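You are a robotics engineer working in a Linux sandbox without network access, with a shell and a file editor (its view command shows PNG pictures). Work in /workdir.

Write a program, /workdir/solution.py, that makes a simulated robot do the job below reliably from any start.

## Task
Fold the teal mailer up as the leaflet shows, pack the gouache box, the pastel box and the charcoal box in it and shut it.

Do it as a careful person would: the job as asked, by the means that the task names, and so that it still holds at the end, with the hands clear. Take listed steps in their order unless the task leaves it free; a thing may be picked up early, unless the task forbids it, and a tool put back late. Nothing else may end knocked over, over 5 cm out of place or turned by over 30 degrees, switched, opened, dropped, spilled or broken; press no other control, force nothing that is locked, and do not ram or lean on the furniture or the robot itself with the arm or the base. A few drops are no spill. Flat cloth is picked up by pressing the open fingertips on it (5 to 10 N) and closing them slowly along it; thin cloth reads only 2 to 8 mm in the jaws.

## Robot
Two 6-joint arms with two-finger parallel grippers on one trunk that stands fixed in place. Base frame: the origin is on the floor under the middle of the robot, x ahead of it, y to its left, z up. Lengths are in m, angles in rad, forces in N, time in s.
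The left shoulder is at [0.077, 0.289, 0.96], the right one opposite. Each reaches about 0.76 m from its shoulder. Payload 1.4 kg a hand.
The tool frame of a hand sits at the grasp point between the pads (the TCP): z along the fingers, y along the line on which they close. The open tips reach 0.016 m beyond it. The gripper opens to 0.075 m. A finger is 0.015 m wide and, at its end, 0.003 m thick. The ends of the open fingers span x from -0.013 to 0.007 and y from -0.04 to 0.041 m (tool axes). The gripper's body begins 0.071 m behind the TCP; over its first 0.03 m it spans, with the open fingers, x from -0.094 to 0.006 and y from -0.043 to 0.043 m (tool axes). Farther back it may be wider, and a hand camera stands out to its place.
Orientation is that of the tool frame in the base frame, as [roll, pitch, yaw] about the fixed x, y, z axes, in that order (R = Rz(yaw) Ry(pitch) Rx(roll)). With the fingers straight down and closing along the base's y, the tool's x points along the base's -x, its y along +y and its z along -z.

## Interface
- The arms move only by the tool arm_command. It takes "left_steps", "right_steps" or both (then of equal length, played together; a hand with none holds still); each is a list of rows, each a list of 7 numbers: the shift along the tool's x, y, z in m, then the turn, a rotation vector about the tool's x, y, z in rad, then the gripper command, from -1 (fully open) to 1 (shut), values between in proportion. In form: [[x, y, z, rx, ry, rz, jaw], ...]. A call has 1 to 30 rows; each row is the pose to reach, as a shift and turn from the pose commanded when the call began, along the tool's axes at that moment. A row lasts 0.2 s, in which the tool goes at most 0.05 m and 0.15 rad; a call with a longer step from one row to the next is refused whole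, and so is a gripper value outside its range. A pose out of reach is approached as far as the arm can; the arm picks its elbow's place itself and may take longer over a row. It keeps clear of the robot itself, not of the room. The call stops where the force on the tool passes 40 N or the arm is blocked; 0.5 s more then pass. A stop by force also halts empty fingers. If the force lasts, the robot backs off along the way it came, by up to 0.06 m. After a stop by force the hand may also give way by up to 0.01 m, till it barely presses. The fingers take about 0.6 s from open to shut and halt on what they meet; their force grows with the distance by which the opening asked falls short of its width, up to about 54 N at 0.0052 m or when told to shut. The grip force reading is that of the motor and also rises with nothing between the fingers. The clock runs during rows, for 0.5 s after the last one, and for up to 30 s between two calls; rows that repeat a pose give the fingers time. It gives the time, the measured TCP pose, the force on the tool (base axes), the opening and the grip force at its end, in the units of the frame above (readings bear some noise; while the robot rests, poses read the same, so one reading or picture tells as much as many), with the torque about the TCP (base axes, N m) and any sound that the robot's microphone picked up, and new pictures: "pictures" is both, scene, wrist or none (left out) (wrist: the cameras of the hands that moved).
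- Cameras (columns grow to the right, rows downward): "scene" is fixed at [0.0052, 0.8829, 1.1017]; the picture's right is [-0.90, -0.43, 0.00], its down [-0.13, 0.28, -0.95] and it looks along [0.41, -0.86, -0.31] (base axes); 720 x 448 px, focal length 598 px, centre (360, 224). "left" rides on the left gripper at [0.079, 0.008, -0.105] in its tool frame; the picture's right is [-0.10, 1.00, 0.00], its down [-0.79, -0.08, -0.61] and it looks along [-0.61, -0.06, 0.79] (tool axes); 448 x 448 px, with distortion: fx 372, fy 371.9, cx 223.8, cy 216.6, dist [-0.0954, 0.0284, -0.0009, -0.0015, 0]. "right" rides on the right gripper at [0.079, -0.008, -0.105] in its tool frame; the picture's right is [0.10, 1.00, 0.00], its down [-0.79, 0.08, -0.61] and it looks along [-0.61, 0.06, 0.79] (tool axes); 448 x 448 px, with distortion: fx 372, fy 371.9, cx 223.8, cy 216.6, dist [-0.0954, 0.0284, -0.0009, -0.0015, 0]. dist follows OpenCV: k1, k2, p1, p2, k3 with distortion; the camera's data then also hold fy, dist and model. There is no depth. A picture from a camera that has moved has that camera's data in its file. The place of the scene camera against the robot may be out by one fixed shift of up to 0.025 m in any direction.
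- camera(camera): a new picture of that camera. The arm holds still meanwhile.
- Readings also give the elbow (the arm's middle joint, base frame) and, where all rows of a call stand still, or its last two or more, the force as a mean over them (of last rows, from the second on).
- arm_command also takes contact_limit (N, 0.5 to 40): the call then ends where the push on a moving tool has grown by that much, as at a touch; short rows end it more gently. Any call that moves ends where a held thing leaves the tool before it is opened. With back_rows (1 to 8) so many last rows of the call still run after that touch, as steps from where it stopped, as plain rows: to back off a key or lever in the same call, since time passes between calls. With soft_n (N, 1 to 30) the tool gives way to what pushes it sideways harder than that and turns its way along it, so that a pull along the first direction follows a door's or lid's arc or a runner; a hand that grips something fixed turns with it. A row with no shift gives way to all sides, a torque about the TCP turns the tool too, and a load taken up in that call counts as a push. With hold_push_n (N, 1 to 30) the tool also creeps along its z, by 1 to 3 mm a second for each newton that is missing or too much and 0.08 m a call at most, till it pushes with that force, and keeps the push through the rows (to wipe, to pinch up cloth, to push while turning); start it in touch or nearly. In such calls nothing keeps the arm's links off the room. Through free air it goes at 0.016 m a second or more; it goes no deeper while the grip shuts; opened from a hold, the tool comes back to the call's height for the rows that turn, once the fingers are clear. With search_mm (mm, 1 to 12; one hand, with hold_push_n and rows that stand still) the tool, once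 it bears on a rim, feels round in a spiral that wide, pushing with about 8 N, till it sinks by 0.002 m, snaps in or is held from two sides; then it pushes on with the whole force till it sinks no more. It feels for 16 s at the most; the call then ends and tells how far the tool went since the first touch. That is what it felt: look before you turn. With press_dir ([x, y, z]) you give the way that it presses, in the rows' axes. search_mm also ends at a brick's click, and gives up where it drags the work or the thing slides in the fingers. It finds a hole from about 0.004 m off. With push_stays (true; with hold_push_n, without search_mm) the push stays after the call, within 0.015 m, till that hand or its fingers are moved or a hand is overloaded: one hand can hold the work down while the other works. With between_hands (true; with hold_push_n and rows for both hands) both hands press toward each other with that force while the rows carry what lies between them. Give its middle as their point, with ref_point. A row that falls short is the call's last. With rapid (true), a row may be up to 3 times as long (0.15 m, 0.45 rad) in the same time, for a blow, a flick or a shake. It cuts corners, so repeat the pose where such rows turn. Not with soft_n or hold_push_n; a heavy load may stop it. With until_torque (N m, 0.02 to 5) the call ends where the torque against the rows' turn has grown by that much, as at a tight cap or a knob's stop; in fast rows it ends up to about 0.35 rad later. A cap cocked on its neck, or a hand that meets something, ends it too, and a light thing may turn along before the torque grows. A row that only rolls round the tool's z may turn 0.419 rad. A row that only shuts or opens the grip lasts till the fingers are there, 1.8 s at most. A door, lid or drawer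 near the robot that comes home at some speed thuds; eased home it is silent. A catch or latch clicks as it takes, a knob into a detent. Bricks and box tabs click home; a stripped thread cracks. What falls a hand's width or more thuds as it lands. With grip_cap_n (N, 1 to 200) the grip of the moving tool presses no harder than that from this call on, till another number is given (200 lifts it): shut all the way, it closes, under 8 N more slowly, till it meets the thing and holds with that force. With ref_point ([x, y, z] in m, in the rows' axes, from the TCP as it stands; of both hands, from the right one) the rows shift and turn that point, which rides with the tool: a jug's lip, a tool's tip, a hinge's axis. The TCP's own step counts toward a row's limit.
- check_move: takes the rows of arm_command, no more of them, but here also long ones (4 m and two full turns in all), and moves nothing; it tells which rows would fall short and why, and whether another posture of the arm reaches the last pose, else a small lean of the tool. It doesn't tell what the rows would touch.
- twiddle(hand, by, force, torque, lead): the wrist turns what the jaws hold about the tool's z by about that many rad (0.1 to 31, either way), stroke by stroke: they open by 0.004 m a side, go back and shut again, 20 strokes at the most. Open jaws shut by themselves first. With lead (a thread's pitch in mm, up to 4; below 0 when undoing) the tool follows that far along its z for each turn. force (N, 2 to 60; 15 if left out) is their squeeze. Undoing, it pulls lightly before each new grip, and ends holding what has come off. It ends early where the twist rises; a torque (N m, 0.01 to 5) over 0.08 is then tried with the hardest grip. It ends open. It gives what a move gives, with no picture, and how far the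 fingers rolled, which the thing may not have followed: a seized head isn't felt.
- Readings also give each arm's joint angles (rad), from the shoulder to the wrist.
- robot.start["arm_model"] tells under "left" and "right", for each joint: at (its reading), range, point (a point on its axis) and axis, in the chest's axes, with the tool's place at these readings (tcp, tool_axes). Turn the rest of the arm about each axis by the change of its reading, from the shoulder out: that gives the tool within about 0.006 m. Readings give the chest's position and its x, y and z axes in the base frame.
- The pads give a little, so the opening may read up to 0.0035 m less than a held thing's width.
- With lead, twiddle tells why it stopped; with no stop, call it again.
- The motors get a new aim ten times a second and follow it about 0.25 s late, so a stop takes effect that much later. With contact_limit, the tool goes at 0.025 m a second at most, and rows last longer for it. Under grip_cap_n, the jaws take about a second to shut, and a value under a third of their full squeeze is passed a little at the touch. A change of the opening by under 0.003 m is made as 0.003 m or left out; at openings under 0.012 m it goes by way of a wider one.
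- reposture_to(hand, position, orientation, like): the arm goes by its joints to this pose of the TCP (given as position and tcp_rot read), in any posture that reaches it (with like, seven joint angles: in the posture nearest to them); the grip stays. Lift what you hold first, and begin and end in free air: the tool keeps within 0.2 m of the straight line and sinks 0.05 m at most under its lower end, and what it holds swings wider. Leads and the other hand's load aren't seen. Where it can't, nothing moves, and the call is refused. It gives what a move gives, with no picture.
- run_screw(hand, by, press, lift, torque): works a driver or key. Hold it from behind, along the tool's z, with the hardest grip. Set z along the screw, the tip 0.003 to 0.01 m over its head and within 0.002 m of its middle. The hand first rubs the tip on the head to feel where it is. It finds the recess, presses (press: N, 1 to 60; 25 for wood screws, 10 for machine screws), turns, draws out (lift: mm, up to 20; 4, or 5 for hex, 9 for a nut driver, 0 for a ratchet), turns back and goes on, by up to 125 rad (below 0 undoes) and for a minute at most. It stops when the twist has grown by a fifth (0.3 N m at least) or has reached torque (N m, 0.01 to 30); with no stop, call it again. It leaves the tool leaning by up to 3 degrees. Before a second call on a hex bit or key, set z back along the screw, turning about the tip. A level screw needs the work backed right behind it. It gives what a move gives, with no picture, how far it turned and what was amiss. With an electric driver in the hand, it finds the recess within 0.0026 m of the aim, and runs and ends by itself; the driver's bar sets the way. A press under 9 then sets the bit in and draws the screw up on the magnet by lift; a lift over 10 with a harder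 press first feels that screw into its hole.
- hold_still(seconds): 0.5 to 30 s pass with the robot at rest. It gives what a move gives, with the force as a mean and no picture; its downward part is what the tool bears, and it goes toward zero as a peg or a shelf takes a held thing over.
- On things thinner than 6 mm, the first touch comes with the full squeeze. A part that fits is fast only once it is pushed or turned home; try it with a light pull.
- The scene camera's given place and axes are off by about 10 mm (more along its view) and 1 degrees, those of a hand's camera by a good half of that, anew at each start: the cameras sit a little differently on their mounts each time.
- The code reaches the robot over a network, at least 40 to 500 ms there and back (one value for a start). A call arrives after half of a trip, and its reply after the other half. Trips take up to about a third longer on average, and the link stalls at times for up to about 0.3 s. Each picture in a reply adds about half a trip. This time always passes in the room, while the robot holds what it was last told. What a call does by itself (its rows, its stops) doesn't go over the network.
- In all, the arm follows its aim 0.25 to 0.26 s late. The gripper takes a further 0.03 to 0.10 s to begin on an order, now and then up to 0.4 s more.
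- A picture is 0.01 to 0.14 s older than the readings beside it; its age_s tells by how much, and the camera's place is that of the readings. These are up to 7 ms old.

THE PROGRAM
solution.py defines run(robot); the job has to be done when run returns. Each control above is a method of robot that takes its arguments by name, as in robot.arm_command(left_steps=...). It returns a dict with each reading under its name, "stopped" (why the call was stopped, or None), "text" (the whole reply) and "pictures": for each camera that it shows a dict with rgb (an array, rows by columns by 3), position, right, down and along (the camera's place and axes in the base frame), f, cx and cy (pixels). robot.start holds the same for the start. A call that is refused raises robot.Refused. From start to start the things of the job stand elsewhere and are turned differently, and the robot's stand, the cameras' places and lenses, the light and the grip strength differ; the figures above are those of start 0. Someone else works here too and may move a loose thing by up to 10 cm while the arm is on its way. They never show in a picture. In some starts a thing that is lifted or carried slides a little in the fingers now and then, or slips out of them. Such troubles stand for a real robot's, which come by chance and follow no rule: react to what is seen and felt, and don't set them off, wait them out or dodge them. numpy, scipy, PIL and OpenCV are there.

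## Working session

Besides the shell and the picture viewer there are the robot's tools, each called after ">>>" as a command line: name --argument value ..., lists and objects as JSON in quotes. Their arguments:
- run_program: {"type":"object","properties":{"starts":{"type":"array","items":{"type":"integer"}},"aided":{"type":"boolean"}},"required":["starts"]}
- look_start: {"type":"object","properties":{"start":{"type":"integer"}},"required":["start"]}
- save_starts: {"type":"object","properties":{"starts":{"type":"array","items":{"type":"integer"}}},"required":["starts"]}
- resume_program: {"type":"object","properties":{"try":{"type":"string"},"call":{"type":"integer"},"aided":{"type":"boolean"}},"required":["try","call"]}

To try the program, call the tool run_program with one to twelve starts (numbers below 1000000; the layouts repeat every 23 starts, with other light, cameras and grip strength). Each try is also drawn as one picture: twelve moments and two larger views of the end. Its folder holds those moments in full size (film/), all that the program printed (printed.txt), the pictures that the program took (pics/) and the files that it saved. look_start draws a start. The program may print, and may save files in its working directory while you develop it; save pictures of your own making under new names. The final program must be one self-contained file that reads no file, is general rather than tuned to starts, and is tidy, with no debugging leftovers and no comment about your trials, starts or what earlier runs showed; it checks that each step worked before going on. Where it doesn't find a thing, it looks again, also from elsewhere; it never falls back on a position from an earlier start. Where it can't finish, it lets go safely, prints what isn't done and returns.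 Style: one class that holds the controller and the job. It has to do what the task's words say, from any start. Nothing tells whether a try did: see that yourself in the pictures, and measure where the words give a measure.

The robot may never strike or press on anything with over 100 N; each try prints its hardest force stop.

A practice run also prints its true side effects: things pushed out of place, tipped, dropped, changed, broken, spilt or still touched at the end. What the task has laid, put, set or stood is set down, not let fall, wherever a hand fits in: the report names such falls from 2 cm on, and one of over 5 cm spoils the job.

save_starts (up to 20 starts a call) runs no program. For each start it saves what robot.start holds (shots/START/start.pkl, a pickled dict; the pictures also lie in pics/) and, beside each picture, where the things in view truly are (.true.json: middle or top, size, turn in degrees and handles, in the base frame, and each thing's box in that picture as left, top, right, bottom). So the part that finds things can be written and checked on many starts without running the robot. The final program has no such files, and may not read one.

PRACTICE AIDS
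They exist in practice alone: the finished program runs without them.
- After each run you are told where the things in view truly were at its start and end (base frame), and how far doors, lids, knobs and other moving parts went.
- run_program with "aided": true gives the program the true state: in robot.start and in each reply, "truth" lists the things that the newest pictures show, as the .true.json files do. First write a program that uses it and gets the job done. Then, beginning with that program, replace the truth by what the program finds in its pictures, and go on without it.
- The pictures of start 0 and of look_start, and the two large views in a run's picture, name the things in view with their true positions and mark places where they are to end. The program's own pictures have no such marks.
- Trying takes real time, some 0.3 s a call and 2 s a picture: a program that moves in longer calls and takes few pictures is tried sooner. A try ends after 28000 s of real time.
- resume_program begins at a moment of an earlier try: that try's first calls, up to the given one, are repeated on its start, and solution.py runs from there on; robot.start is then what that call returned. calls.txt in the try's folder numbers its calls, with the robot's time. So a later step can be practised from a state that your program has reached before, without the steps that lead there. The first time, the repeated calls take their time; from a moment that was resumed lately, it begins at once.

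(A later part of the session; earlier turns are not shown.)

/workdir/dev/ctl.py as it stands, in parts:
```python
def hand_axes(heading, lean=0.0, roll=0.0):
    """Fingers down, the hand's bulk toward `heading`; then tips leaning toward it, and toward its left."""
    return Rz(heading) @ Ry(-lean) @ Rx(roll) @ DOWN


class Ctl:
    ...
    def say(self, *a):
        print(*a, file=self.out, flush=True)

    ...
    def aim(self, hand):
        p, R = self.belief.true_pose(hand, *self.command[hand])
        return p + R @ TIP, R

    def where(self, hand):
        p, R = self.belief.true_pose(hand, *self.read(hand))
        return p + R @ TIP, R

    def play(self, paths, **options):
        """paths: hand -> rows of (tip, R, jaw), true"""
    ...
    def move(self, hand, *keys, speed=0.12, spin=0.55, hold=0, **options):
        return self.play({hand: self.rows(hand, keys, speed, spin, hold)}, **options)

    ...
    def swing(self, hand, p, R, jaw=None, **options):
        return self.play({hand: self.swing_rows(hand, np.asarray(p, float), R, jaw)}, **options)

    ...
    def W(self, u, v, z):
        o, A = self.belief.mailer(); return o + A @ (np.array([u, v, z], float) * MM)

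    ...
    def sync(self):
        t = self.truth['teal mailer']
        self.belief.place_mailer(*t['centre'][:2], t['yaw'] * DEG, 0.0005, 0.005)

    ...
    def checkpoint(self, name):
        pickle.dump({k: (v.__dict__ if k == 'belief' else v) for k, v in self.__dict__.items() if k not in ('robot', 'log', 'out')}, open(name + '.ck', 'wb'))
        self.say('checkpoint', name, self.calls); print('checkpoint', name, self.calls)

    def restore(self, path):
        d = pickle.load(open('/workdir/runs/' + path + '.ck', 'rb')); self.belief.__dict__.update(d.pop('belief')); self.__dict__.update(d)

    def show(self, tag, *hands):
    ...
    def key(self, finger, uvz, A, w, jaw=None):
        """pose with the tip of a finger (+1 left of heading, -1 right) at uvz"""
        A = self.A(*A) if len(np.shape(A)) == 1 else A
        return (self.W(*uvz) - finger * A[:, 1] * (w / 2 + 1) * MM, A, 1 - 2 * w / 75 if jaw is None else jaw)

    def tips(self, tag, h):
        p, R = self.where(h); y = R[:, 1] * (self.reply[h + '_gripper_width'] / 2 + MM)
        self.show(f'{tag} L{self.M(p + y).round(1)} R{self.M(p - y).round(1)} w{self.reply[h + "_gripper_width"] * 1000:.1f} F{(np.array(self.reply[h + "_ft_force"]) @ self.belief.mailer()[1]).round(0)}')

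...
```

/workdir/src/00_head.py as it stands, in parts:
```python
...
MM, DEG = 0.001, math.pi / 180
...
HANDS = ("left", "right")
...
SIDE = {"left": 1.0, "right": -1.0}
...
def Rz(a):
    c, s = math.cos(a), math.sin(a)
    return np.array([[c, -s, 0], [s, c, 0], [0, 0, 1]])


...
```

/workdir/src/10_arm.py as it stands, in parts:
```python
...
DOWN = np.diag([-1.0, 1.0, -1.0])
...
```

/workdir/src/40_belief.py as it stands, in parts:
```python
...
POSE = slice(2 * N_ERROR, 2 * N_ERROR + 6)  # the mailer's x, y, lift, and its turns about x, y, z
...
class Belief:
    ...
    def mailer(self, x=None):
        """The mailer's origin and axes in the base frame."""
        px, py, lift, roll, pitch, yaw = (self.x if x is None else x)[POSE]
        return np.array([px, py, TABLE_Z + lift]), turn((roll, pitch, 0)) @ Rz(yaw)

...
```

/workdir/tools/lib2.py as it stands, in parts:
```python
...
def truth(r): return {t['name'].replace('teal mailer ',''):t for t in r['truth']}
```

```bash
cd /workdir && cat src/30_view.py src/40_belief.py; cat runs/019_start1/log.txt; ls runs; ls pics start0/pics
```

```text
# ---------------------------------------------------------------- pictures

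class View:
    """One picture of a hand's camera, with the pose that the hand read when it was taken."""

    def __init__(self, hand, picture, p, R, opening):
        self.hand, self.p, self.R, self.opening = hand, p, R, opening
        self.rgb = np.asarray(picture["rgb"])
        self.focal = np.array([picture["f"], picture.get("fy", picture["f"])], float)
        self.centre = np.array([picture["cx"], picture["cy"]], float)
        self.dist = np.array(picture.get("dist", np.zeros(5)), float)
        self.place = np.array(picture["position"], float)
        a, _, b = np.linalg.svd(np.array([picture["right"], picture["down"], picture["along"]], float).T)
        self.axes = a @ b
        smooth = cv2.GaussianBlur(self.rgb.astype(np.float32), (0, 0), 0.7)
        self.light = smooth.mean(2)
        self.tint = (smooth[..., 1] + smooth[..., 2]) / 2 - smooth[..., 0]
        self.teal = self.tint / (self.light + 10)
        self.terms = error_terms(hand, p, R)
        self.terms[3:] -= cross_matrix(self.place - p) @ self.terms[:3]
        self.terms[:3, 27:30] = self.terms[3:, 30:33] = R

    def pixels(self, local):
        """Pixels of points given in the camera's axes, and whether they are in the picture."""
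        z = np.maximum(local[..., 2], 1e-3)
        x, y = np.clip(local[..., 0] / z, -1.3, 1.3), np.clip(local[..., 1] / z, -1.3, 1.3)
        k1, k2, p1, p2, k3 = self.dist
        r = x * x + y * y
        gain = 1 + r * (k1 + r * (k2 + r * k3))
        px = np.stack([x * gain + 2 * p1 * x * y + p2 * (r + 2 * x * x),
                       y * gain + p1 * (r + 2 * y * y) + 2 * p2 * x * y], -1) * self.focal + self.centre
        return px, (local[..., 2] > 0.02) & (px > 2).all(-1) & (px < np.array(self.light.shape[::-1]) - 3).all(-1)

    def rays(self, px):
        """Directions of pixels in the camera's axes."""
        K = np.array([[self.focal[0], 0, self.centre[0]], [0, self.focal[1], self.centre[1]], [0, 0, 1]])
        flat = cv2.undistortPoints(np.asarray(px, float).reshape(-1, 1, 2), K, self.dist).reshape(-1, 2)
        return np.c_[flat, np.ones(len(flat))]


def sample(image, px):
    px = np.asarray(px, np.float32)
    return cv2.remap(image, px[..., 0], px[..., 1], cv2.INTER_LINEAR, borderMode=cv2.BORDER_REPLICATE)


def teal_edges(view, px, normal, reach, blind):
    """Looks along each normal for the place where teal ends; gives which were found and how far off."""
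    span = float(np.ceil(reach.max()))
    steps = np.arange(-span - 3, span + 3.01, 0.5)
    lines = px[:, None] + normal[:, None] * steps[None, :, None]
    tint, teal, hidden = sample(view.tint, lines), sample(view.teal, lines), sample(blind, lines) > 0.01
    hidden |= ((lines < 1) | (lines > np.array(view.light.shape[::-1]) - 2)).any(-1)
    offsets = steps[6:-6]
    fall = (tint[:, :-4] - tint[:, 4:])[:, 4:-4]
    beyond = np.minimum(np.minimum(teal[:, 8:-4], teal[:, 10:-2]), teal[:, 12:])
    fits = (teal[:, :-12] > 0.3) & (beyond < 0.6 * teal[:, :-12]) & ~hidden[:, :-12] & ~hidden[:, 12:]
    fits &= np.abs(offsets) <= reach[:, None]
    score = np.where(fits, fall / (np.abs(tint[:, :-12]) + 5), 0) * np.exp(-0.5 * (offsets / reach[:, None]) ** 2)
    rows, best = np.arange(len(px)), np.clip(score.argmax(1), 1, len(offsets) - 2)
    before, peak, after = fall[rows, best - 1], fall[rows, best], fall[rows, best + 1]
    found = (score[rows, best] > 0.17) & (peak > 4) & (peak >= before) & (peak >= after)
    return found, offsets[best] + 0.25 * (after - before) / np.maximum(2 * peak - before - after, 1e-3)


def fingertip_pixel(image, guess, zoom=4):
    """The end of the dark finger that points up toward `guess` in a brightness image, or None."""
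    x0, y0 = int(guess[0]) - 40, int(guess[1]) - 45
    patch = cv2.resize(image[y0:y0 + 110, x0:x0 + 80], None, fx=zoom, fy=zoom, interpolation=cv2.INTER_CUBIC)
    dark, bright = np.percentile(patch[80 * zoom:], 10), np.percentile(patch[:20 * zoom], 30)
    if bright < dark + 12:
        return None
    _, labels = cv2.connectedComponents((patch < (dark + bright) / 2).astype(np.uint8))
    counts = np.bincount(labels[-1], minlength=2)[1:]
    if not counts.any():
        return None
    ys, xs = np.nonzero(labels == counts.argmax() + 1)
    end = ys < ys.min() + 2 * zoom
    if ys.min() < 2 * zoom or np.ptp(xs[end]) > 12 * zoom:
        return None
    return np.array([x0 + (xs[end].mean() + 0.5) / zoom - 0.5, y0 + ys.min() / zoom - 0.5])


# ---------------------------------------------------------------- what is known

ARM = {"left": slice(0, N_ERROR), "right": slice(N_ERROR, 2 * N_ERROR)}
POSE = slice(2 * N_ERROR, 2 * N_ERROR + 6)  # the mailer's x, y, lift, and its turns about x, y, z
ANGLE = {name: POSE.stop + i for i, name in enumerate(CREASES)}
N_STATE = POSE.stop + len(CREASES)
SHOT_SPREAD = np.array([0.002] * 3 + [0.0006] * 3)  # the part of a camera's error that is new in each picture


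class Belief:
    """Kalman filter over both arms' errors, the mailer's pose and its crease angles."""

    def __init__(self):
        self.x = np.r_[ERROR_MEAN, ERROR_MEAN, np.zeros(N_STATE - POSE.start)]
        self.P = np.diag(np.r_[ERROR_SPREAD, ERROR_SPREAD, np.full(N_STATE - POSE.start, 1e-4)] ** 2)

    def reset(self, index, value, spread):
        self.x[index] = value
        self.P[index, :] = self.P[:, index] = 0
        self.P[index, index] = spread ** 2

    def place_mailer(self, x, y, yaw, spread, yaw_spread):
        for k, (value, s) in enumerate(((x, spread), (y, spread), (0, 1e-4), (0, 1e-4), (0, 1e-4), (yaw, yaw_spread))):
            self.reset(POSE.start + k, value, s)

    def loosen(self, spread, yaw_spread):
        for k, s in ((0, spread), (1, spread), (5, yaw_spread)):
            self.P[POSE.start + k, POSE.start + k] += s ** 2

    def mailer(self, x=None):
        """The mailer's origin and axes in the base frame."""
        px, py, lift, roll, pitch, yaw = (self.x if x is None else x)[POSE]
        return np.array([px, py, TABLE_Z + lift]), turn((roll, pitch, 0)) @ Rz(yaw)

    def angles(self, x=None):
        return {name: (self.x if x is None else x)[i] for name, i in ANGLE.items()}

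    def true_pose(self, hand, p, R):
        error = error_terms(hand, p, R) @ self.x[ARM[hand]]
        return p + error[3:], turn(error[:3]) @ R

    def pose_to_read(self, hand, p, R):
        """The pose that a hand reads when it truly is at p, R."""
        read_p, read_R = p, R
        for _ in range(3):
            error = error_terms(hand, read_p, read_R) @ self.x[ARM[hand]]
            read_p, read_R = p - error[3:], turn(-error[:3]) @ R
        return read_p, read_R

    def camera(self, view, x=None, shot=0.0):
        error = view.terms @ (self.x if x is None else x)[ARM[view.hand]] + shot
        return view.place + error[3:], turn(error[:3]) @ view.axes

    def see_fingertip(self, view, tip, pixel):
        """Learns the camera's seat from the pixel at which it shows a point that is fixed to the tool."""
        seat = slice(ARM[view.hand].start + 27, ARM[view.hand].stop)
        place, axes = view.R.T @ (view.place - view.p), view.R.T @ view.axes

        def pixel_at(s):
            return view.pixels((tip - place - s[3:]) @ (turn(s[:3]) @ axes))[0]

        now = pixel_at(self.x[seat])
        H = np.zeros((2, N_STATE))
        H[:, seat] = np.array([pixel_at(self.x[seat] + 1e-5 * e) - now for e in np.eye(6)]).T / 1e-5
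        gain = self.P @ H.T @ np.linalg.inv(H @ self.P @ H.T + np.eye(2) * 0.6 ** 2)
        self.x = self.x + gain @ (pixel - now)
        self.P = self.P - gain @ H @ self.P

    def expected_edges(self, view, x, shot):
        """The cut edges in sight: their pixels, normals, and how the pixels move along them with the state."""
        origin, axes = self.mailer(x)
        eye, eye_axes = self.camera(view, x, shot)
        frames = {name: (axes @ R, origin + axes @ t) for name, (R, t) in panel_frames(self.angles(x)).items()}
        points, along, outward = (np.empty_like(EDGE_POINTS) for _ in range(3))
        facing = np.empty(len(points))
        for name, (R, t) in frames.items():
            own = EDGE_OWNERS == name
            middle = EDGE_POINTS[own] @ R.T + t
            facing[own] = unit(eye - middle) @ R[:, 2]
            points[own] = middle + np.outer(np.sign(facing[own]), R[:, 2]) * CARD / 2
            outward[own] = EDGE_NORMALS[own] @ R.T
            along[own] = np.cross(R[:, 2], outward[own])
        px, seen = view.pixels((points - eye) @ eye_axes)
        seen &= np.abs(facing) > 0.2
        for name, (R, t) in frames.items():
            seen &= ~(behind_panel(name, (eye - t) @ R, (points + 0.5 * MM * outward - t) @ R) & (EDGE_OWNERS != name))
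        points, along, outward, px, owners = points[seen], along[seen], outward[seen], px[seen], EDGE_OWNERS[seen]
        slope = np.stack([view.pixels((points + 1e-4 * e - eye) @ eye_axes)[0] - px for e in np.eye(3)], -1) / 1e-4
        normal = unit(np.einsum("nij,nj->ni", slope, along)[:, ::-1] * (1, -1) + 1e-9)
        pull = np.einsum("ni,nij->nj", normal, slope)
        sign = np.sign((pull * outward).sum(1))[:, None]
        normal, pull = normal * sign, pull * sign
        H = np.zeros((len(px), N_STATE + 6))
        H[:, N_STATE:] = -np.c_[np.cross(points - eye, pull), pull]
        H[:, ARM[view.hand]] = H[:, N_STATE:] @ view.terms
        H[:, POSE] = np.c_[pull, np.cross(points - origin, pull)]
        for name in set(owners):
            own = owners == name
            while name != "base":
                parent, at, axis, _, _ = PANELS[name]
                R, t = frames[name]
                H[own, ANGLE[name]] = np.cross(points[own] - R @ at - t, pull[own]) @ (R @ axis)
                name = parent
        return px, normal, H, owners

    def fit(self, view, blind, start=None):
        """Fits the state to the teal edges in a picture, without keeping it; gives state, covariance, matches."""
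        prior = np.r_[self.x, np.zeros(6)]
        P = np.zeros((N_STATE + 6,) * 2)
        P[:N_STATE, :N_STATE], P[N_STATE:, N_STATE:] = self.P, np.diag(SHOT_SPREAD ** 2)
        x, after, matched = prior.copy(), P, np.array([], str)
        if start is not None:
            x[:N_STATE] = start
        for limit in (60, 40, 25, 15, 9, 5, 3, 3):
            px, normal, H, owners = self.expected_edges(view, x[:N_STATE], x[N_STATE:])
            if len(px) < 10:
                break
            reach = np.clip(3 * np.sqrt(((H @ P) * H).sum(1)), 3, limit)
            found, offset = teal_edges(view, px, normal, reach, blind)
            H, offset, scale = H[found], offset[found], np.maximum(reach[found] / 4, 0.8)
            miss, linearised = offset, x
            for _ in range(4):
                weight = 1 / (1 + (miss / scale) ** 2) / (2.5 * scale) ** 2
                after = np.linalg.solve(np.eye(len(P)) + P @ (H.T * weight) @ H, P)
                x = prior + after @ (H.T @ (weight * (offset + H @ (linearised - prior))))
                miss = offset - H @ (x - linearised)
            matched = owners[found][np.abs(miss) < 1.5]
        return x[:N_STATE], (after + after.T)[:N_STATE, :N_STATE] / 2, matched


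def behind_panel(name, eye, points):
    """Which points a panel hides from the eye; all in the panel's flat axes."""
    rise = points[:, 2] - eye[2]
    share = (CARD / 2 - eye[2]) / np.where(np.abs(rise) < 1e-9, 1e-9, rise)
    hit = eye[:2] + share[:, None] * (points[:, :2] - eye[:2])
    return (share > 0) & (share < 1) & inside(convex(PANELS[name][3]), hit)


def convex(outline):
    return cv2.convexHull(outline.astype(np.float32))[:, 0].astype(float)


def inside(polygon, points):
    edge, to = np.roll(polygon, -1, 0) - polygon, points[:, None] - polygon
    return (edge[:, 0] * to[..., 1] - edge[:, 1] * to[..., 0] >= 0).all(1)


press L[-59.5 -53.1   3. ] R[ -59.  -130.    -0.6] w75.0 F[-2. -3. 24.] #30 t64 | box[0. 0. 1.] 0 tilt0 
grip L[-59.8 -56.3   1.7] R[ -59.3 -126.1   -0.8] w67.9 F[-1. -8. 20.] #31 t65 | box[0. 0. 2.] 0 tilt0 
a6 g4.5 L[-59.7 -56.1   1.4] R[ -59.4 -125.4    7.8] w67.6 F[-1. -9. 17.] #32 t66 | box[0. 0. 1.] 0 tilt0 fw=8
a12 g3.8 L[-59.3 -55.9   1.5] R[ -58.9 -124.2   15. ] w67.6 F[ 1. -4. 15.] #33 t68 | box[0. 0. 1.] 0 tilt0 fw=14
a20 g0.1 L[-57.4 -59.5   2.2] R[ -57.6 -105.8   17.8] w46.9 F[0. 1. 8.] #34 t70 | box[-0. -1.  2.] 1 tilt0 fw=2
a33 g0.0 L[-57.3 -66.3   3.2] R[-57.8 -86.6  15.3] w21.6 F[-4. -3.  8.] #35 t72 | box[-0. -5.  2.] 1 tilt0 fw=2
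open L[-59.2 -65.4   1.4] R[ -58.4 -127.5   46.1] w74.5 F[-0. -1. 10.] #36 t73 | box[-1. -7.  2.] 1 tilt0 fw=2
checkpoint a 36
back L[-60.2 -66.3   1.6] R[ -59.1 -142.5    4.6] w74.3 F[ 2. -6. 22.] #37 t75 | box[-1. -7.  2.] 1 tilt0 fw=2
grip g22.5 L[-60.2 -66.6   1.5] R[ -59.5 -132.3    3.1] w63.7 F[-1. -6. 22.] #38 t76 | box[-1. -7.  2.] 1 tilt0 fw=2
a15 g0.1 L[-58.1 -71.6   2.4] R[-58.  -90.5   7.2] w17.5 F[ 3.  4. 10.] #39 t80 | box[ -1. -11.   2.] 1 tilt0 fw=4
a30 g0.2 L[-58.7 -73.7   2.1] R[-58.7 -75.4   3.1] w0.0 F[-2. -5.  8.] #40 t82 | box[ -0. -14.   2.] 1 tilt0 fw=3
open L[-59.  -71.7   1.3] R[ -58.1 -107.9   26.3] w42.1 F[3. 2. 9.] #41 t84 | box[ -0. -13.   2.] 1 tilt0 fw=3
back L[-59.8 -72.5   1.7] R[ -58.5 -148.5    6.1] w74.1 F[ 4. -5. 23.] #42 t86 | box[ -0. -13.   2.] 1 tilt0 fw=3
grip g22.2 L[-60.1 -72.3   1.9] R[ -59.4 -138.1    4.9] w63.9 F[ 5. -9. 22.] #43 t87 | box[ -0. -13.   2.] 1 tilt0 fw=3
a15 g0.2 L[-59.  -73.2   1.8] R[ -58.6 -114.3   14.2] w40.9 F[ 4.  0. 12.] #44 t89 | box[ -0. -14.   2.] 1 tilt0 fw=3
a30 g22.9 L[-59.3 -78.7   2.6] R[-59.3 -80.4   3.6] w0.0 F[-2. -5.  6.] #45 t91 | box[ -1. -18.   2.] 1 tilt0 fw=3
open L[-60.  -76.    1.4] R[ -58.5 -130.9   39.7] w64.9 F[ 0. -3. 11.] #46 t92 | box[ -1. -18.   2.] 1 tilt0 fw=3
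back L[-61.1 -76.1   1.6] R[ -59.7 -151.9    7.5] w74.1 F[ 3. -6. 22.] #47 t94 | box[ -1. -17.   2.] 1 tilt0 fw=3
grip g0.1 L[-60.8 -76.7   1.7] R[ -60.1 -130.1    4. ] w51.5 F[ 2. -4. 20.] #48 t95 | box[ -1. -17.   2.] 1 tilt0 fw=2
a15 g0.1 L[-59.9 -78.2   1.8] R[-59.8 -99.2   8.1] w20.0 F[-1. -4. 13.] #49 t97 | box[ -1. -18.   2.] 1 tilt0 fw=2
a30 g36.5 L[-60.  -79.2   1.2] R[-60.  -80.9   2.3] w0.0 F[-2. -8.  9.] #50 t99 | box[ -1. -21.   2.] 1 tilt0 fw=2
open L[-60.2 -78.    1.5] R[ -59.1 -115.4   28.5] w44.2 F[2. 0. 8.] #51 t100 | box[ -2. -20.   2.] 1 tilt0 fw=2
checkpoint b 51
003_start1
004_start1
005_start18
006_start1
007_start1
008_start1
009_start1
010_start1
011_start1
012_start1
013_start1
014_start1
015_start1
016_start1
017_start1
018_start1
019_start1
pics:

start0/pics:
000_left.json
000_left.png
000_right.json
000_right.png
000_scene.json
000_scene.png
```

View /workdir/start0/pics/000_scene.png

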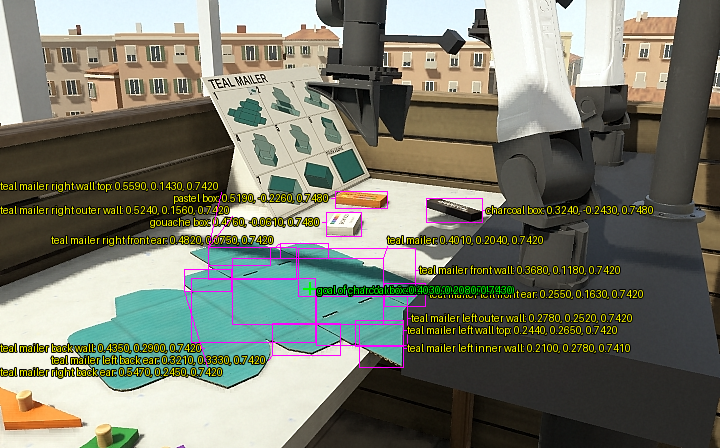

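```bash
cd /workdir && cat > dev/e14.py <<'F'
def exp(c):
    c.restore('006_start1/cal')
    h = 'left'; name = 'front wall'
    c.say(c.truth['teal mailer'])
    K = lambda z, tilt, w, jaw=None, v=-54: c.key(1, (-60, v, z), (0, 2, -tilt), w, jaw)
    for cap in (9, 12, 16):
        c.sync()
        c.swing(h, *K(40, -2.8, 75))
        c.move(h, K(10, -2.8, 75), hold=1)
        c.move(h, K(-26, -2.8, 75), speed=0.03, hold=1); c.tips('press', h)
        c.move(h, K(-26, -2.8, 70, v=-52), hold=2); c.tips('near', h)
        c.move(h, K(-26, -1.5, 69, 1, v=-52), hold=1, grip_cap_n=cap); c.tips(f'grip g{c.reply[h + "_grasp_force"]}', h)
        for a in (8, 16, 24, 32, 42):
            c.move(h, K(-26, a, 69, 1, v=-52), spin=0.4); c.tips(f'a{a} g{c.reply[h + "_grasp_force"]}', h)
            if c.reply[h + '_gripper_width'] < .058: break
        c.move(h, K(-26, a, 75), grip_cap_n=200); c.tips('open', h)
        c.move(h, K(60, a, 75))
        if c.truth[name]['now'] > 12: break
    c.checkpoint('a')
F
./mk dev/e14.py
```

```text
(no output)
```

>>> resume_program --try "006_start1" --call 27 --aided true

```text
start 1: the program ran to its end; ended at 103 s after 29 calls; force stops 0; side effects: none; picture: runs/020_start1/film.png
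truly, at the start (base frame, m): teal mailer middle [0.419, 0.068, 0.741], turned -85.0 degrees; gouache box middle [0.509, -0.245, 0.748], turned -118.0 degrees; teal mailer inside top [0.423, 0.069, 0.743], turned -85.0 degrees; pastel box middle [0.284, -0.202, 0.748], turned 100.0 degrees; charcoal box middle [0.386, -0.265, 0.748], turned -82.0 degrees; teal mailer front wall middle [0.328, 0.06, 0.741], turned to 0.0 degrees (shut 90.0, open 0.0); teal mailer right inner wall middle [0.439, -0.136, 0.741], turned to 0.0 degrees (shut 90.0, open 0.0); teal mailer right front ear middle [0.34, -0.061, 0.741], turned to -0.0 degrees (shut 90.0, open 0.0); teal mailer right wall top middle [0.435, -0.1, 0.741], turned to 0.0 degrees (shut 90.0, open 0.0); teal mailer left front ear middle [0.317, 0.18, 0.741], turned to -0.0 degrees (shut 90.0, open 0.0); teal mailer right outer wall middle [0.432, -0.063, 0.741], turned to -0.0 degrees (shut 90.0, open 0.0); teal mailer left outer wall middle [0.407, 0.2, 0.741], turned to -0.0 degrees (shut 90.0, open 0.0); teal mailer right back ear middle [0.522, -0.044, 0.741], turned to 0.0 degrees (shut 90.0, open 0.0); teal mailer left wall top middle [0.404, 0.236, 0.741], turned to 0.0 degrees (shut 90.0, open 0.0); teal mailer back wall middle [0.512, 0.077, 0.741], turned to -0.0 degrees (shut 90.0, open 0.0); leaflet middle [0.694, -0.328, 0.873], turned -90.0 degrees
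truly, at the end (base frame, m): teal mailer middle [0.414, 0.068, 0.742], turned -84.0 degrees; gouache box middle [0.509, -0.245, 0.748], turned -118.0 degrees; teal mailer inside top [0.417, 0.069, 0.743], turned -84.0 degrees; pastel box middle [0.284, -0.202, 0.748], turned 100.0 degrees; charcoal box middle [0.386, -0.265, 0.748], turned -82.0 degrees; teal mailer front wall middle [0.322, 0.058, 0.746], turned to 7.2 degrees (shut 90.0, open 0.0); teal mailer left front ear middle [0.31, 0.179, 0.746], turned to 0.1 degrees (shut 90.0, open 0.0); teal mailer left outer wall middle [0.399, 0.199, 0.742], turned to 0.5 degrees (shut 90.0, open 0.0); teal mailer left wall top middle [0.395, 0.236, 0.742], turned to -0.0 degrees (shut 90.0, open 0.0); teal mailer right front ear middle [0.337, -0.062, 0.745], turned to 0.0 degrees (shut 90.0, open 0.0); teal mailer left inner wall middle [0.391, 0.272, 0.743], turned to -0.0 degrees (shut 90.0, open 0.0); teal mailer back wall middle [0.506, 0.079, 0.742], turned to -0.2 degrees (shut 90.0, open 0.0); teal mailer left back ear middle [0.491, 0.199, 0.742], turned to 0.0 degrees (shut 90.0, open 0.0); teal mailer right outer wall middle [0.428, -0.063, 0.742], turned to 0.2 degrees (shut 90.0, open 0.0); teal mailer right inner wall middle [0.436, -0.136, 0.742], turned to -0.0 degrees (shut 90.0, open 0.0); teal mailer right wall top middle [0.432, -0.1, 0.742], turned to -0.0 degrees (shut 90.0, open 0.0)
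truly, parts that move: teal mailer front wall turns from 90 (shut) to 0 (open) degrees: 0 at the start, 0 to 26 on the way, 7.2 at the end; teal mailer right inner wall turns from 90 (shut) to 0 (open) degrees: 0 at the start, 0 to 0 on the way, -0 at the end; teal mailer right front ear turns from 90 (shut) to 0 (open) degrees: -0 at the start, -0 to -0 on the way, 0 at the end; teal mailer right wall top turns from 90 (shut) to 0 (open) degrees: 0 at the start, 0 to 0 on the way, -0 at the end; teal mailer left front ear turns from 90 (shut) to 0 (open) degrees: -0 at the start, -0 to 0.1 on the way, 0.1 at the end; teal mailer right outer wall turns from 90 (shut) to 0 (open) degrees: -0 at the start, -0 to 0.2 on the way, 0.2 at the end; teal mailer left outer wall turns from 90 (shut) to 0 (open) degrees: -0 at the start, -0 to 0.6 on the way, 0.5 at the end; teal mailer right back ear turns from 90 (shut) to 0 (open) degrees: 0 at the start, 0 to 0 on the way, 0 at the end
checkpoint a 56
```

```bash
cd /workdir && cat $(ls -d runs/* | tail -1)/log.txt
```

```text
{'name': 'teal mailer', 'centre': [0.419, 0.068, 0.741], 'size': [0.196, 0.118, 0.003], 'yaw': -85.0, 'tilt': 0, 'foot_top_z': [0.74, 0.743]}
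press L[-59.3 -53.1   3.1] R[ -58.9 -130.    -0.7] w75.0 F[-2. -3. 23.] #30 t64 | box[0. 0. 1.] 0 tilt0 
near L[-59.8 -56.7   1.8] R[ -59.5 -129.2   -0.9] w70.6 F[-0. -5. 21.] #31 t65 | box[-0. -1.  2.] 1 tilt0 
grip g9.5 L[-59.7 -57.    1.5] R[ -59.4 -127.3   -0.5] w68.3 F[ 0. -8. 20.] #32 t66 | box[-0. -1.  2.] 1 tilt0 
a8 g8.3 L[-59.3 -56.8   1.5] R[ -59.1 -126.2   11.1] w68.1 F[ 1. -6. 16.] #33 t68 | box[-0. -1.  1.] 1 tilt0 fw=10
a16 g6.8 L[-59.1 -56.4   1.6] R[ -59.  -123.3   20.7] w67.6 F[-1. -6. 14.] #34 t69 | box[-0. -1.  1.] 1 tilt0 fw=19
a24 g0.0 L[-58.4 -61.2   1.9] R[ -58.5 -109.4   23.4] w50.8 F[-2. -1.  7.] #35 t70 | box[-0. -1.  2.] 1 tilt0 fw=6
open L[-59.3 -60.7   1.4] R[ -58.5 -129.4   34.9] w74.5 F[ 1.  2. 13.] #36 t72 | box[-0. -2.  2.] 1 tilt0 fw=6
press L[-59.  -53.1   2.6] R[ -58.5 -130.    -0.8] w75.0 F[-2. -2. 22.] #40 t79 | box[0. 0. 2.] 0 tilt0 fw=6
near L[-60.  -56.    1.9] R[ -59.4 -128.3   -0.8] w70.4 F[-2. -4. 21.] #41 t80 | box[-0. -1.  2.] 0 tilt0 fw=6
grip g15.3 L[-59.7 -56.5   1.6] R[ -59.3 -126.4   -0.2] w67.9 F[-0. -7. 21.] #42 t81 | box[-0. -1.  2.] 0 tilt0 fw=7
a8 g12.8 L[-59.6 -56.3   1.9] R[ -59.4 -125.    11.5] w67.4 F[-0. -7. 16.] #43 t82 | box[-0. -1.  2.] 0 tilt0 fw=17
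a16 g8.3 L[-59.2 -56.5   1.8] R[ -58.9 -122.3   20.6] w66.5 F[-0. -4. 14.] #44 t84 | box[-0. -1.  1.] 0 tilt0 fw=25
a24 g14.2 L[-59.1 -58.    1.9] R[ -59.1 -117.8   29.3] w63.7 F[ 0. -2. 12.] #45 t85 | box[0. 0. 1.] 0 tilt0 fw=26
STOP 46 stopped in row 2 (left hand): the held thing left the tool; the commanded pose is now the measured one []
a32 g0.0 L[-60.8 -69.7   7.1] R[ -60.5 -102.9   29. ] w37.7 F[ 2.  3. -1.] #46 t88 | box[-0. -3.  2.] 1 tilt0 fw=8
open L[-60.1 -62.9   2. ] R[ -59.6 -125.5   45.2] w74.1 F[ 3.  3. 10.] #47 t89 | box[-0. -3.  2.] 0 tilt0 fw=8
press L[-57.8 -50.3   5.3] R[ -58.1 -126.7    1.2] w74.5 F[-3. -3. 26.] #51 t96 | box[0. 0. 6.] 0 tilt4 fw=4
near L[-59. -54.   4.] R[ -58.9 -125.7    1.2] w69.7 F[-1. -2. 25.] #52 t97 | box[-1.  0.  6.] 0 tilt4 fw=4
grip g14.1 L[-59.1 -60.1   1.8] R[ -59.1 -124.9    1.5] w62.8 F[-3. -6. 25.] #53 t99 | box[-1.  0.  5.] 0 tilt3 fw=3
a8 g0.0 L[-58.2 -60.6   1.6] R[ -58.  -111.7    8.3] w49.5 F[-2. -6. 18.] #54 t100 | box[0. 0. 2.] 0 tilt1 bw=-1 fw=5
open L[-58.7 -59.9   1.3] R[ -58.2 -135.1   13.2] w74.1 F[ 2. -4. 19.] #55 t102 | box[-0. -1.  2.] 0 tilt1 bw=-1 fw=6
checkpoint a 56
```

```bash
cd /workdir
cat >> dev/ctl.py <<'F'

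    def pose(self):
        t = self.truth['teal mailer']
        return f"pose {t['centre']} {t['yaw']} tilt {t['tilt']}"

    def park(self, h):
        self.move(h, self.aim(h)[0] * [1, 1, 0] + [0, 0, max(self.aim(h)[0][2], .86)])
        self.swing(h, [0.28, 0.36 * SIDE[h], 0.92], DOWN)
F
cat > dev/e15.py <<'F'
def exp(c):
    c.restore('006_start1/cal')
    h = 'left'
    # one hand, two fingertips, twist
    for depth in (6, 14):
        c.sync(); A = c.A(30, 2, 0)
        c.swing(h, c.W(0, 0, 40), A, jaw=-1)
        c.move(h, c.W(0, 0, 10), hold=1)
        c.move(h, c.W(0, 0, -depth), speed=0.03, hold=1); c.tips('press', h)
        p = c.aim(h)[0]
        c.move(h, (p + [-.01, .015, 0], A), speed=.05); c.say('shift', c.pose())
        p = c.aim(h)[0]
        c.move(h, (p, Rz(.35) @ A), spin=.3); c.say('twist', c.pose())
        c.move(h, p + [0, 0, .06])
    c.sync()
    spots = {'left': (-130, 0), 'right': (130, 0)}
    for h, (u, v) in spots.items():
        A = hand_axes((-.5 if h == 'left' else .7), .25, 0)
        c.swing(h, c.W(u, v, 40), A, jaw=0.9); c.move(h, c.W(u, v, 10), hold=1); c.move(h, c.W(u, v, -8), speed=.03, hold=1); c.show('press', h)
    o, M = c.belief.mailer(); yaw = c.belief.x[POSE][5]
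    goal, gy = np.array([.39, .08, .74]), -35 * DEG
    n = 14
    rows = {h: [(o + (goal - o) * k / n + Rz(yaw + (gy - yaw) * k / n) @ np.array([u, v, -8]) * MM, c.aim(h)[1], .9) for k in range(1, n + 1)] for h, (u, v) in spots.items()}
    c.play(rows); c.say('two', c.pose()); c.show('two', *HANDS)
    for h in HANDS: c.move(h, c.aim(h)[0] + [0, 0, .08])
    c.say('end', c.pose())
    c.checkpoint('a')
F
./mk dev/e15.py
```

```text
(no output)
```

>>> resume_program --try "006_start1" --call 27 --aided true

```text
start 1: the program ran to its end; ended at 93 s after 21 calls; force stops 0; side effects: none; picture: runs/021_start1/film.png
truly, at the start (base frame, m): teal mailer middle [0.419, 0.068, 0.741], turned -85.0 degrees; gouache box middle [0.509, -0.245, 0.748], turned -118.0 degrees; teal mailer inside top [0.423, 0.069, 0.743], turned -85.0 degrees; pastel box middle [0.284, -0.202, 0.748], turned 100.0 degrees; charcoal box middle [0.386, -0.265, 0.748], turned -82.0 degrees; teal mailer front wall middle [0.328, 0.06, 0.741], turned to 0.0 degrees (shut 90.0, open 0.0); teal mailer right inner wall middle [0.439, -0.136, 0.741], turned to 0.0 degrees (shut 90.0, open 0.0); teal mailer right front ear middle [0.34, -0.061, 0.741], turned to -0.0 degrees (shut 90.0, open 0.0); teal mailer right wall top middle [0.435, -0.1, 0.741], turned to 0.0 degrees (shut 90.0, open 0.0); teal mailer left front ear middle [0.317, 0.18, 0.741], turned to -0.0 degrees (shut 90.0, open 0.0); teal mailer right outer wall middle [0.432, -0.063, 0.741], turned to -0.0 degrees (shut 90.0, open 0.0); teal mailer left outer wall middle [0.407, 0.2, 0.741], turned to -0.0 degrees (shut 90.0, open 0.0); teal mailer right back ear middle [0.522, -0.044, 0.741],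 turned to 0.0 degrees (shut 90.0, open 0.0); teal mailer left wall top middle [0.404, 0.236, 0.741], turned to 0.0 degrees (shut 90.0, open 0.0); teal mailer back wall middle [0.512, 0.077, 0.741], turned to -0.0 degrees (shut 90.0, open 0.0); leaflet middle [0.694, -0.328, 0.873], turned -90.0 degrees
truly, at the end (base frame, m): teal mailer middle [0.406, 0.068, 0.741], turned -57.0 degrees; gouache box middle [0.509, -0.245, 0.748], turned -118.0 degrees; teal mailer inside top [0.41, 0.07, 0.743], turned -57.0 degrees; pastel box middle [0.284, -0.202, 0.748], turned 100.0 degrees; charcoal box middle [0.386, -0.265, 0.748], turned -82.0 degrees; teal mailer left front ear middle [0.264, 0.12, 0.742], turned to 0.1 degrees (shut 90.0, open 0.0); teal mailer right outer wall middle [0.479, -0.043, 0.741], turned to -0.0 degrees (shut 90.0, open 0.0); teal mailer right back ear middle [0.549, 0.016, 0.742], turned to 0.1 degrees (shut 90.0, open 0.0); teal mailer left outer wall middle [0.334, 0.178, 0.742], turned to 0.0 degrees (shut 90.0, open 0.0); teal mailer left wall top middle [0.314, 0.209, 0.742], turned to 0.1 degrees (shut 90.0, open 0.0); teal mailer right wall top middle [0.499, -0.073, 0.742], turned to 0.1 degrees (shut 90.0, open 0.0); teal mailer left inner wall middle [0.294, 0.24, 0.742], turned to 0.0 degrees (shut 90.0, open 0.0); teal mailer right inner wall middle [0.519, -0.104, 0.742], turned to -0.0 degrees (shut 90.0, open 0.0); teal mailer back wall middle [0.484, 0.119, 0.741], turned to 0.0 degrees (shut 90.0, open 0.0); teal mailer right front ear middle [0.396, -0.083, 0.742], turned to 0.1 degrees (shut 90.0, open 0.0); teal mailer right lid wing middle [0.621, 0.075, 0.742], turned to 0.0 degrees (shut 90.0, open 0.0)
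truly, parts that move: teal mailer front wall turns from 90 (shut) to 0 (open) degrees: 0 at the start, 0 to 0 on the way, 0 at the end; teal mailer right inner wall turns from 90 (shut) to 0 (open) degrees: 0 at the start, 0 to 0 on the way, -0 at the end; teal mailer right front ear turns from 90 (shut) to 0 (open) degrees: -0 at the start, -0 to 0.1 on the way, 0.1 at the end; teal mailer right wall top turns from 90 (shut) to 0 (open) degrees: 0 at the start, 0 to 0.1 on the way, 0.1 at the end; teal mailer left front ear turns from 90 (shut) to 0 (open) degrees: -0 at the start, -0 to 0.1 on the way, 0.1 at the end; teal mailer right outer wall turns from 90 (shut) to 0 (open) degrees: -0 at the start, -0 to -0 on the way, -0 at the end; teal mailer left outer wall turns from 90 (shut) to 0 (open) degrees: -0 at the start, -0 to -0 on the way, 0 at the end; teal mailer right back ear turns from 90 (shut) to 0 (open) degrees: 0 at the start, 0 to 0.1 on the way, 0.1 at the end
checkpoint a 48
```

```bash
cd /workdir && cat $(ls -d runs/* | tail -1)/log.txt
```

```text
press L[-18.8  34.4   4. ] R[ 19.7 -32.3   3.4] w75.0 F[-0. -2.  4.] #30 t63 | box[0. 0. 1.] 0 tilt0 
shift pose [0.419, 0.068, 0.741] -85.0 tilt 0
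twist pose [0.419, 0.069, 0.741] -84.0 tilt 0
press L[-19.1  35.5   3.3] R[ 19.8 -30.9   2.9] w75.0 F[-0. -1.  6.] #36 t72 | box[0. 0. 1.] 0 tilt0 
shift pose [0.419, 0.069, 0.741] -84.0 tilt 0
twist pose [0.419, 0.069, 0.741] -84.0 tilt 0
press #42 t81 l aim[-130.   -0.   -8.] is[-130.6    1.3    2.5] F[-1. -3.  7.] w4.1 | box[0. 0. 1.] 0 tilt0 
press #45 t86 r aim[130.  -0.  -8.] is[128.8   1.5   1.7] F[ 1. -0.  4.] w4.1 | box[0. 0. 1.] 0 tilt0 
two pose [0.406, 0.068, 0.742] -57.0 tilt 0
two #46 t90 l aim[ -98.3 -125.9   -8. ] is[-90.4 -92.5   3.5] F[-0.  3.  3.] w3.9 r aim[72.3 70.3 -8. ] is[80.1 69.7  2.2] F[  5. -10.   4.] w4.1 | box[  1. -13.   2.] 27 tilt0 
end pose [0.406, 0.068, 0.741] -57.0 tilt 0
checkpoint a 48
```

```bash
cd /workdir && cat > dev/e16.py <<'F'
def exp(c):
    c.restore('006_start1/cal')
    h = 'left'
    for k, (depth, lean, roll, jaw) in enumerate(((8, 2, 0, .9), (22, 2, 0, .9), (8, 20, 0, .9), (22, 20, 0, .9), (12, -10, 0, .9), (12, 10, 20, .9))):
        c.sync(); A = hand_axes(-.7, lean * DEG, roll * DEG); s = 1 - 2 * (k % 2)
        c.swing(h, c.W(0, 30, 40), A, jaw=jaw)
        c.move(h, c.W(0, 30, 12), hold=1)
        c.move(h, c.W(0, 30, -depth), speed=0.03, hold=1); c.show(f'press {depth} {lean} {roll}', h)
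        p = c.aim(h)[0]
        c.move(h, p + [0, s * .04, 0], speed=.05); c.show('a', h)
        c.move(h, p + [0, s * .08, 0], speed=.05); c.show('b', h)
        c.move(h, c.where(h)[0] + [0, 0, .06])
    c.checkpoint('a')
F
./mk dev/e16.py; python3 - <<'F'
import json,glob
for n in range(23):
    T={}
    for f in glob.glob(f'/workdir/shots/{n}/pics/*.true.json'):
        d=json.load(open(f))
        for t in (d if isinstance(d,list) else d.get('things',[])): T[t['name']]=t
    print(n,' | '.join(f"{k[:4]} {T[k]['centre'][0]:.2f},{T[k]['centre'][1]:.2f},{T[k]['yaw']:.0f}" for k in ('teal mailer','leaflet','gouache box','pastel box','charcoal box') if k in T))
F
```

```text
0 teal 0.40,0.20,-21 | goua 0.48,-0.06,106 | past 0.52,-0.23,-174 | char 0.32,-0.24,154
1 teal 0.42,0.07,-85 | leaf 0.69,-0.33,-90 | goua 0.51,-0.24,-118 | past 0.28,-0.20,100 | char 0.39,-0.27,-82
2 teal 0.30,0.17,-104 | goua 0.48,-0.07,156 | past 0.27,-0.15,-83 | char 0.42,-0.21,47
3 teal 0.44,0.11,-63 | goua 0.54,-0.31,-178 | past 0.41,-0.34,30 | char 0.45,-0.14,-25
4 teal 0.37,0.18,-39 | goua 0.33,-0.09,29 | past 0.32,-0.24,-105 | char 0.45,-0.27,138
5 teal 0.29,0.20,-60 | goua 0.59,0.06,150 | past 0.64,-0.25,-135 | char 0.62,-0.14,69
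6 teal 0.36,0.12,-106 | goua 0.48,-0.30,-166 | past 0.27,-0.23,-3 | char 0.28,-0.38,-112
7 teal 0.41,0.10,-101 | goua 0.41,-0.22,111 | past 0.51,-0.29,-106 | char 0.35,-0.41,-16
8 teal 0.42,0.11,-79 | goua 0.43,-0.33,81 | past 0.31,-0.13,-78 | char 0.50,-0.21,49
9 teal 0.36,0.16,-84 | leaf 0.68,-0.19,-91 | goua 0.43,-0.19,-92 | past 0.30,-0.19,59 | char 0.42,-0.34,176
10 teal 0.30,0.13,-23 | goua 0.66,-0.04,129 | past 0.49,-0.15,118 | char 0.58,-0.07,-34
11 teal 0.43,0.23,28 | goua 0.45,-0.08,154 | past 0.52,-0.29,-74 | char 0.41,-0.25,-25
12 teal 0.46,0.08,-69 | goua 0.49,-0.36,104 | past 0.41,-0.39,-91 | char 0.35,-0.20,179
13 teal 0.35,0.09,-76 | goua 0.51,-0.17,-27 | past 0.37,-0.17,-135 | char 0.41,-0.31,-148
14 teal 0.45,0.15,-85 | goua 0.60,-0.13,-138 | past 0.52,-0.32,154 | char 0.49,-0.17,-86
15 teal 0.33,0.13,-24 | goua 0.72,-0.10,29 | past 0.56,-0.22,-52 | char 0.58,-0.09,129
16 teal 0.50,0.14,5 | goua 0.50,-0.25,27 | past 0.49,-0.14,-131 | char 0.31,-0.22,-103
17 teal 0.43,-0.04,-56 | goua 0.55,-0.27,109 | past 0.36,-0.33,59 | char 0.46,-0.34,-101
18 teal 0.33,0.04,-63 | goua 0.45,-0.33,-38 | past 0.32,-0.32,6 | char 0.41,-0.19,28
19 teal 0.51,0.18,13 | goua 0.58,-0.09,20 | past 0.38,-0.05,-86 | char 0.50,-0.24,-81
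20 teal 0.34,0.18,-86 | goua 0.49,-0.19,172 | past 0.30,-0.19,-2 | char 0.40,-0.24,-97
21 teal 0.32,0.18,-33 | goua 0.57,-0.04,-87 | past 0.44,-0.16,-40 | char 0.47,-0.06,-43
22 teal 0.49,0.08,-53 | goua 0.51,-0.41,151 | past 0.35,-0.34,105 | char 0.53,-0.26,164
```

>>> resume_program --try "006_start1" --call 27 --aided true

```text
start 1: the program ran to its end; ended at 97 s after 24 calls; force stops 0; side effects: none; picture: runs/022_start1/film.png
truly, at the start (base frame, m): teal mailer middle [0.419, 0.068, 0.741], turned -85.0 degrees; gouache box middle [0.509, -0.245, 0.748], turned -118.0 degrees; teal mailer inside top [0.423, 0.069, 0.743], turned -85.0 degrees; pastel box middle [0.284, -0.202, 0.748], turned 100.0 degrees; charcoal box middle [0.386, -0.265, 0.748], turned -82.0 degrees; teal mailer front wall middle [0.328, 0.06, 0.741], turned to 0.0 degrees (shut 90.0, open 0.0); teal mailer right inner wall middle [0.439, -0.136, 0.741], turned to 0.0 degrees (shut 90.0, open 0.0); teal mailer right front ear middle [0.34, -0.061, 0.741], turned to -0.0 degrees (shut 90.0, open 0.0); teal mailer right wall top middle [0.435, -0.1, 0.741], turned to 0.0 degrees (shut 90.0, open 0.0); teal mailer left front ear middle [0.317, 0.18, 0.741], turned to -0.0 degrees (shut 90.0, open 0.0); teal mailer right outer wall middle [0.432, -0.063, 0.741], turned to -0.0 degrees (shut 90.0, open 0.0); teal mailer left outer wall middle [0.407, 0.2, 0.741], turned to -0.0 degrees (shut 90.0, open 0.0); teal mailer right back ear middle [0.522, -0.044, 0.741], turned to 0.0 degrees (shut 90.0, open 0.0); teal mailer left wall top middle [0.404, 0.236, 0.741], turned to 0.0 degrees (shut 90.0, open 0.0); teal mailer back wall middle [0.512, 0.077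, 0.741], turned to -0.0 degrees (shut 90.0, open 0.0); leaflet middle [0.694, -0.328, 0.873], turned -90.0 degrees
truly, at the end (base frame, m): teal mailer middle [0.441, 0.051, 0.741], turned -86.0 degrees; gouache box middle [0.509, -0.245, 0.748], turned -118.0 degrees; teal mailer inside top [0.445, 0.051, 0.743], turned -86.0 degrees; pastel box middle [0.284, -0.202, 0.748], turned 100.0 degrees; charcoal box middle [0.386, -0.265, 0.748], turned -82.0 degrees; teal mailer back wall middle [0.533, 0.058, 0.741], turned to -0.0 degrees (shut 90.0, open 0.0); teal mailer right outer wall middle [0.451, -0.081, 0.742], turned to 0.0 degrees (shut 90.0, open 0.0); teal mailer right back ear middle [0.541, -0.063, 0.742], turned to 0.0 degrees (shut 90.0, open 0.0); teal mailer front wall middle [0.349, 0.043, 0.742], turned to 0.1 degrees (shut 90.0, open 0.0); teal mailer left back ear middle [0.522, 0.179, 0.742], turned to 0.0 degrees (shut 90.0, open 0.0); teal mailer left outer wall middle [0.431, 0.182, 0.742], turned to 0.1 degrees (shut 90.0, open 0.0); teal mailer lid middle [0.624, 0.065, 0.741], turned to 0.0 degrees (shut 90.0, open 0.0); teal mailer right wall top middle [0.454, -0.118, 0.742], turned to 0.0 degrees (shut 90.0, open 0.0); teal mailer right front ear middle [0.359, -0.077, 0.742], turned to -0.0 degrees (shut 90.0, open 0.0); teal mailer right lid wing middle [0.633, -0.047, 0.742], turned to 0.1 degrees (shut 90.0, open 0.0); teal mailer left front ear middle [0.341, 0.164, 0.742], turned to -0.0 degrees (shut 90.0, open 0.0)
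truly, parts that move: teal mailer front wall turns from 90 (shut) to 0 (open) degrees: 0 at the start, 0 to 0.1 on the way, 0.1 at the end; teal mailer right inner wall turns from 90 (shut) to 0 (open) degrees: 0 at the start, 0 to 0 on the way, 0 at the end; teal mailer right front ear turns from 90 (shut) to 0 (open) degrees: -0 at the start, -0 to -0 on the way, -0 at the end; teal mailer right wall top turns from 90 (shut) to 0 (open) degrees: 0 at the start, 0 to 0 on the way, 0 at the end; teal mailer left front ear turns from 90 (shut) to 0 (open) degrees: -0 at the start, -0 to -0 on the way, -0 at the end; teal mailer right outer wall turns from 90 (shut) to 0 (open) degrees: -0 at the start, -0 to 0.1 on the way, 0 at the end; teal mailer left outer wall turns from 90 (shut) to 0 (open) degrees: -0 at the start, -0 to 0.1 on the way, 0.1 at the end; teal mailer right back ear turns from 90 (shut) to 0 (open) degrees: 0 at the start, 0 to 0 on the way, 0 at the end
EXC
```

```bash
cd /workdir && cat $(ls -d runs/* | tail -1)/log.txt
```

```text
press 8 2 0 #30 t63 l aim[ 0. 30. -8.] is[ 0.3 30.8  3.4] F[-0. -1.  4.] w4.1 | box[0. 0. 1.] 0 tilt0 
a #31 t65 l aim[-39.8  33.5  -8. ] is[-22.7  38.6   3.3] F[ 1. -2.  3.] w4.1 | box[-12.   4.   1.] 0 tilt0 
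b #32 t67 l aim[-79.7  37.   -8. ] is[-60.3  45.4   3.3] F[3. 3. 3.] w4.1 | box[-34.   6.   1.] 0 tilt0 
press 22 2 0 #36 t73 l aim[  0.  30. -22.] is[ 1.5 31.6  2.2] F[-1. -1.  9.] w4.1 | box[0. 0. 1.] 0 tilt0 
a #37 t74 l aim[ 39.8  26.5 -22. ] is[15.3 29.9  2.5] F[-6. -3.  8.] w3.9 | box[8. 0. 1.] 0 tilt0 
b #38 t76 l aim[ 79.7  23.  -22. ] is[54.7 28.6  2.8] F[-7. -3.  8.] w3.9 | box[37. -0.  1.] 0 tilt0 
press 8 20 0 #42 t82 l aim[ 0. 30. -8.] is[ 0.6 31.3  3.3] F[-2. -2.  4.] w4.1 | box[0. 0. 1.] 0 tilt0 
a #43 t84 l aim[-39.8  33.5  -8. ] is[-20.6  41.3   3.3] F[3. 1. 2.] w4.1 | box[-9.  4.  1.] -1 tilt0 
b #44 t86 l aim[-79.7  37.   -8. ] is[-61.9  48.4   3.2] F[ 2. -3.  5.] w3.9 | box[-30.   7.   1.] -1 tilt0 
press 22 20 0 #48 t92 l aim[  0.  30. -22.] is[ 0.4 31.7  1.9] F[-3. -5. 12.] w4.1 | box[0. 0. 1.] 0 tilt0 
a #49 t93 l aim[ 39.9  27.2 -22. ] is[21.  35.5  2.6] F[-4.  2.  9.] w3.9 | box[12.  5.  1.] 0 tilt0 
b #50 t95 l aim[ 79.8  24.4 -22. ] is[63.4 39.6  2.7] F[-5. -1.  8.] w3.9 | box[43. 10.  2.] 0 tilt0 
Traceback (most recent call last):
  File "solution.py", line 640, in run
    try: exp(c)
         ~~~^^^
  File "solution.py", line 627, in exp
    c.swing(h, c.W(0, 30, 40), A, jaw=jaw)
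    ~~~~~~~^^^^^^^^^^^^^^^^^^^^^^^^^^^^^^^
  File "solution.py", line 528, in swing
    return self.play({hand: self.swing_rows(hand, np.asarray(p, float), R, jaw)}, **options)
           ~~~~~~~~~^^^^^^^^^^^^^^^^^^^^^^^^^^^^^^^^^^^^^^^^^^^^^^^^^^^^^^^^^^^^^^^^^^^^^^^^
  File "solution.py", line 480, in play
    raise RuntimeError(f'{h} out of reach row {np.argmin(m)} of {len(m)} {solve_arm(h, *poses[h][int(np.argmin(m))][:2])}')
RuntimeError: left out of reach row 4 of 5 (array([-0.576,  1.448, -1.331,  0.02 ,  0.049, -0.104]), np.float64(-0.05521686741848794))
```

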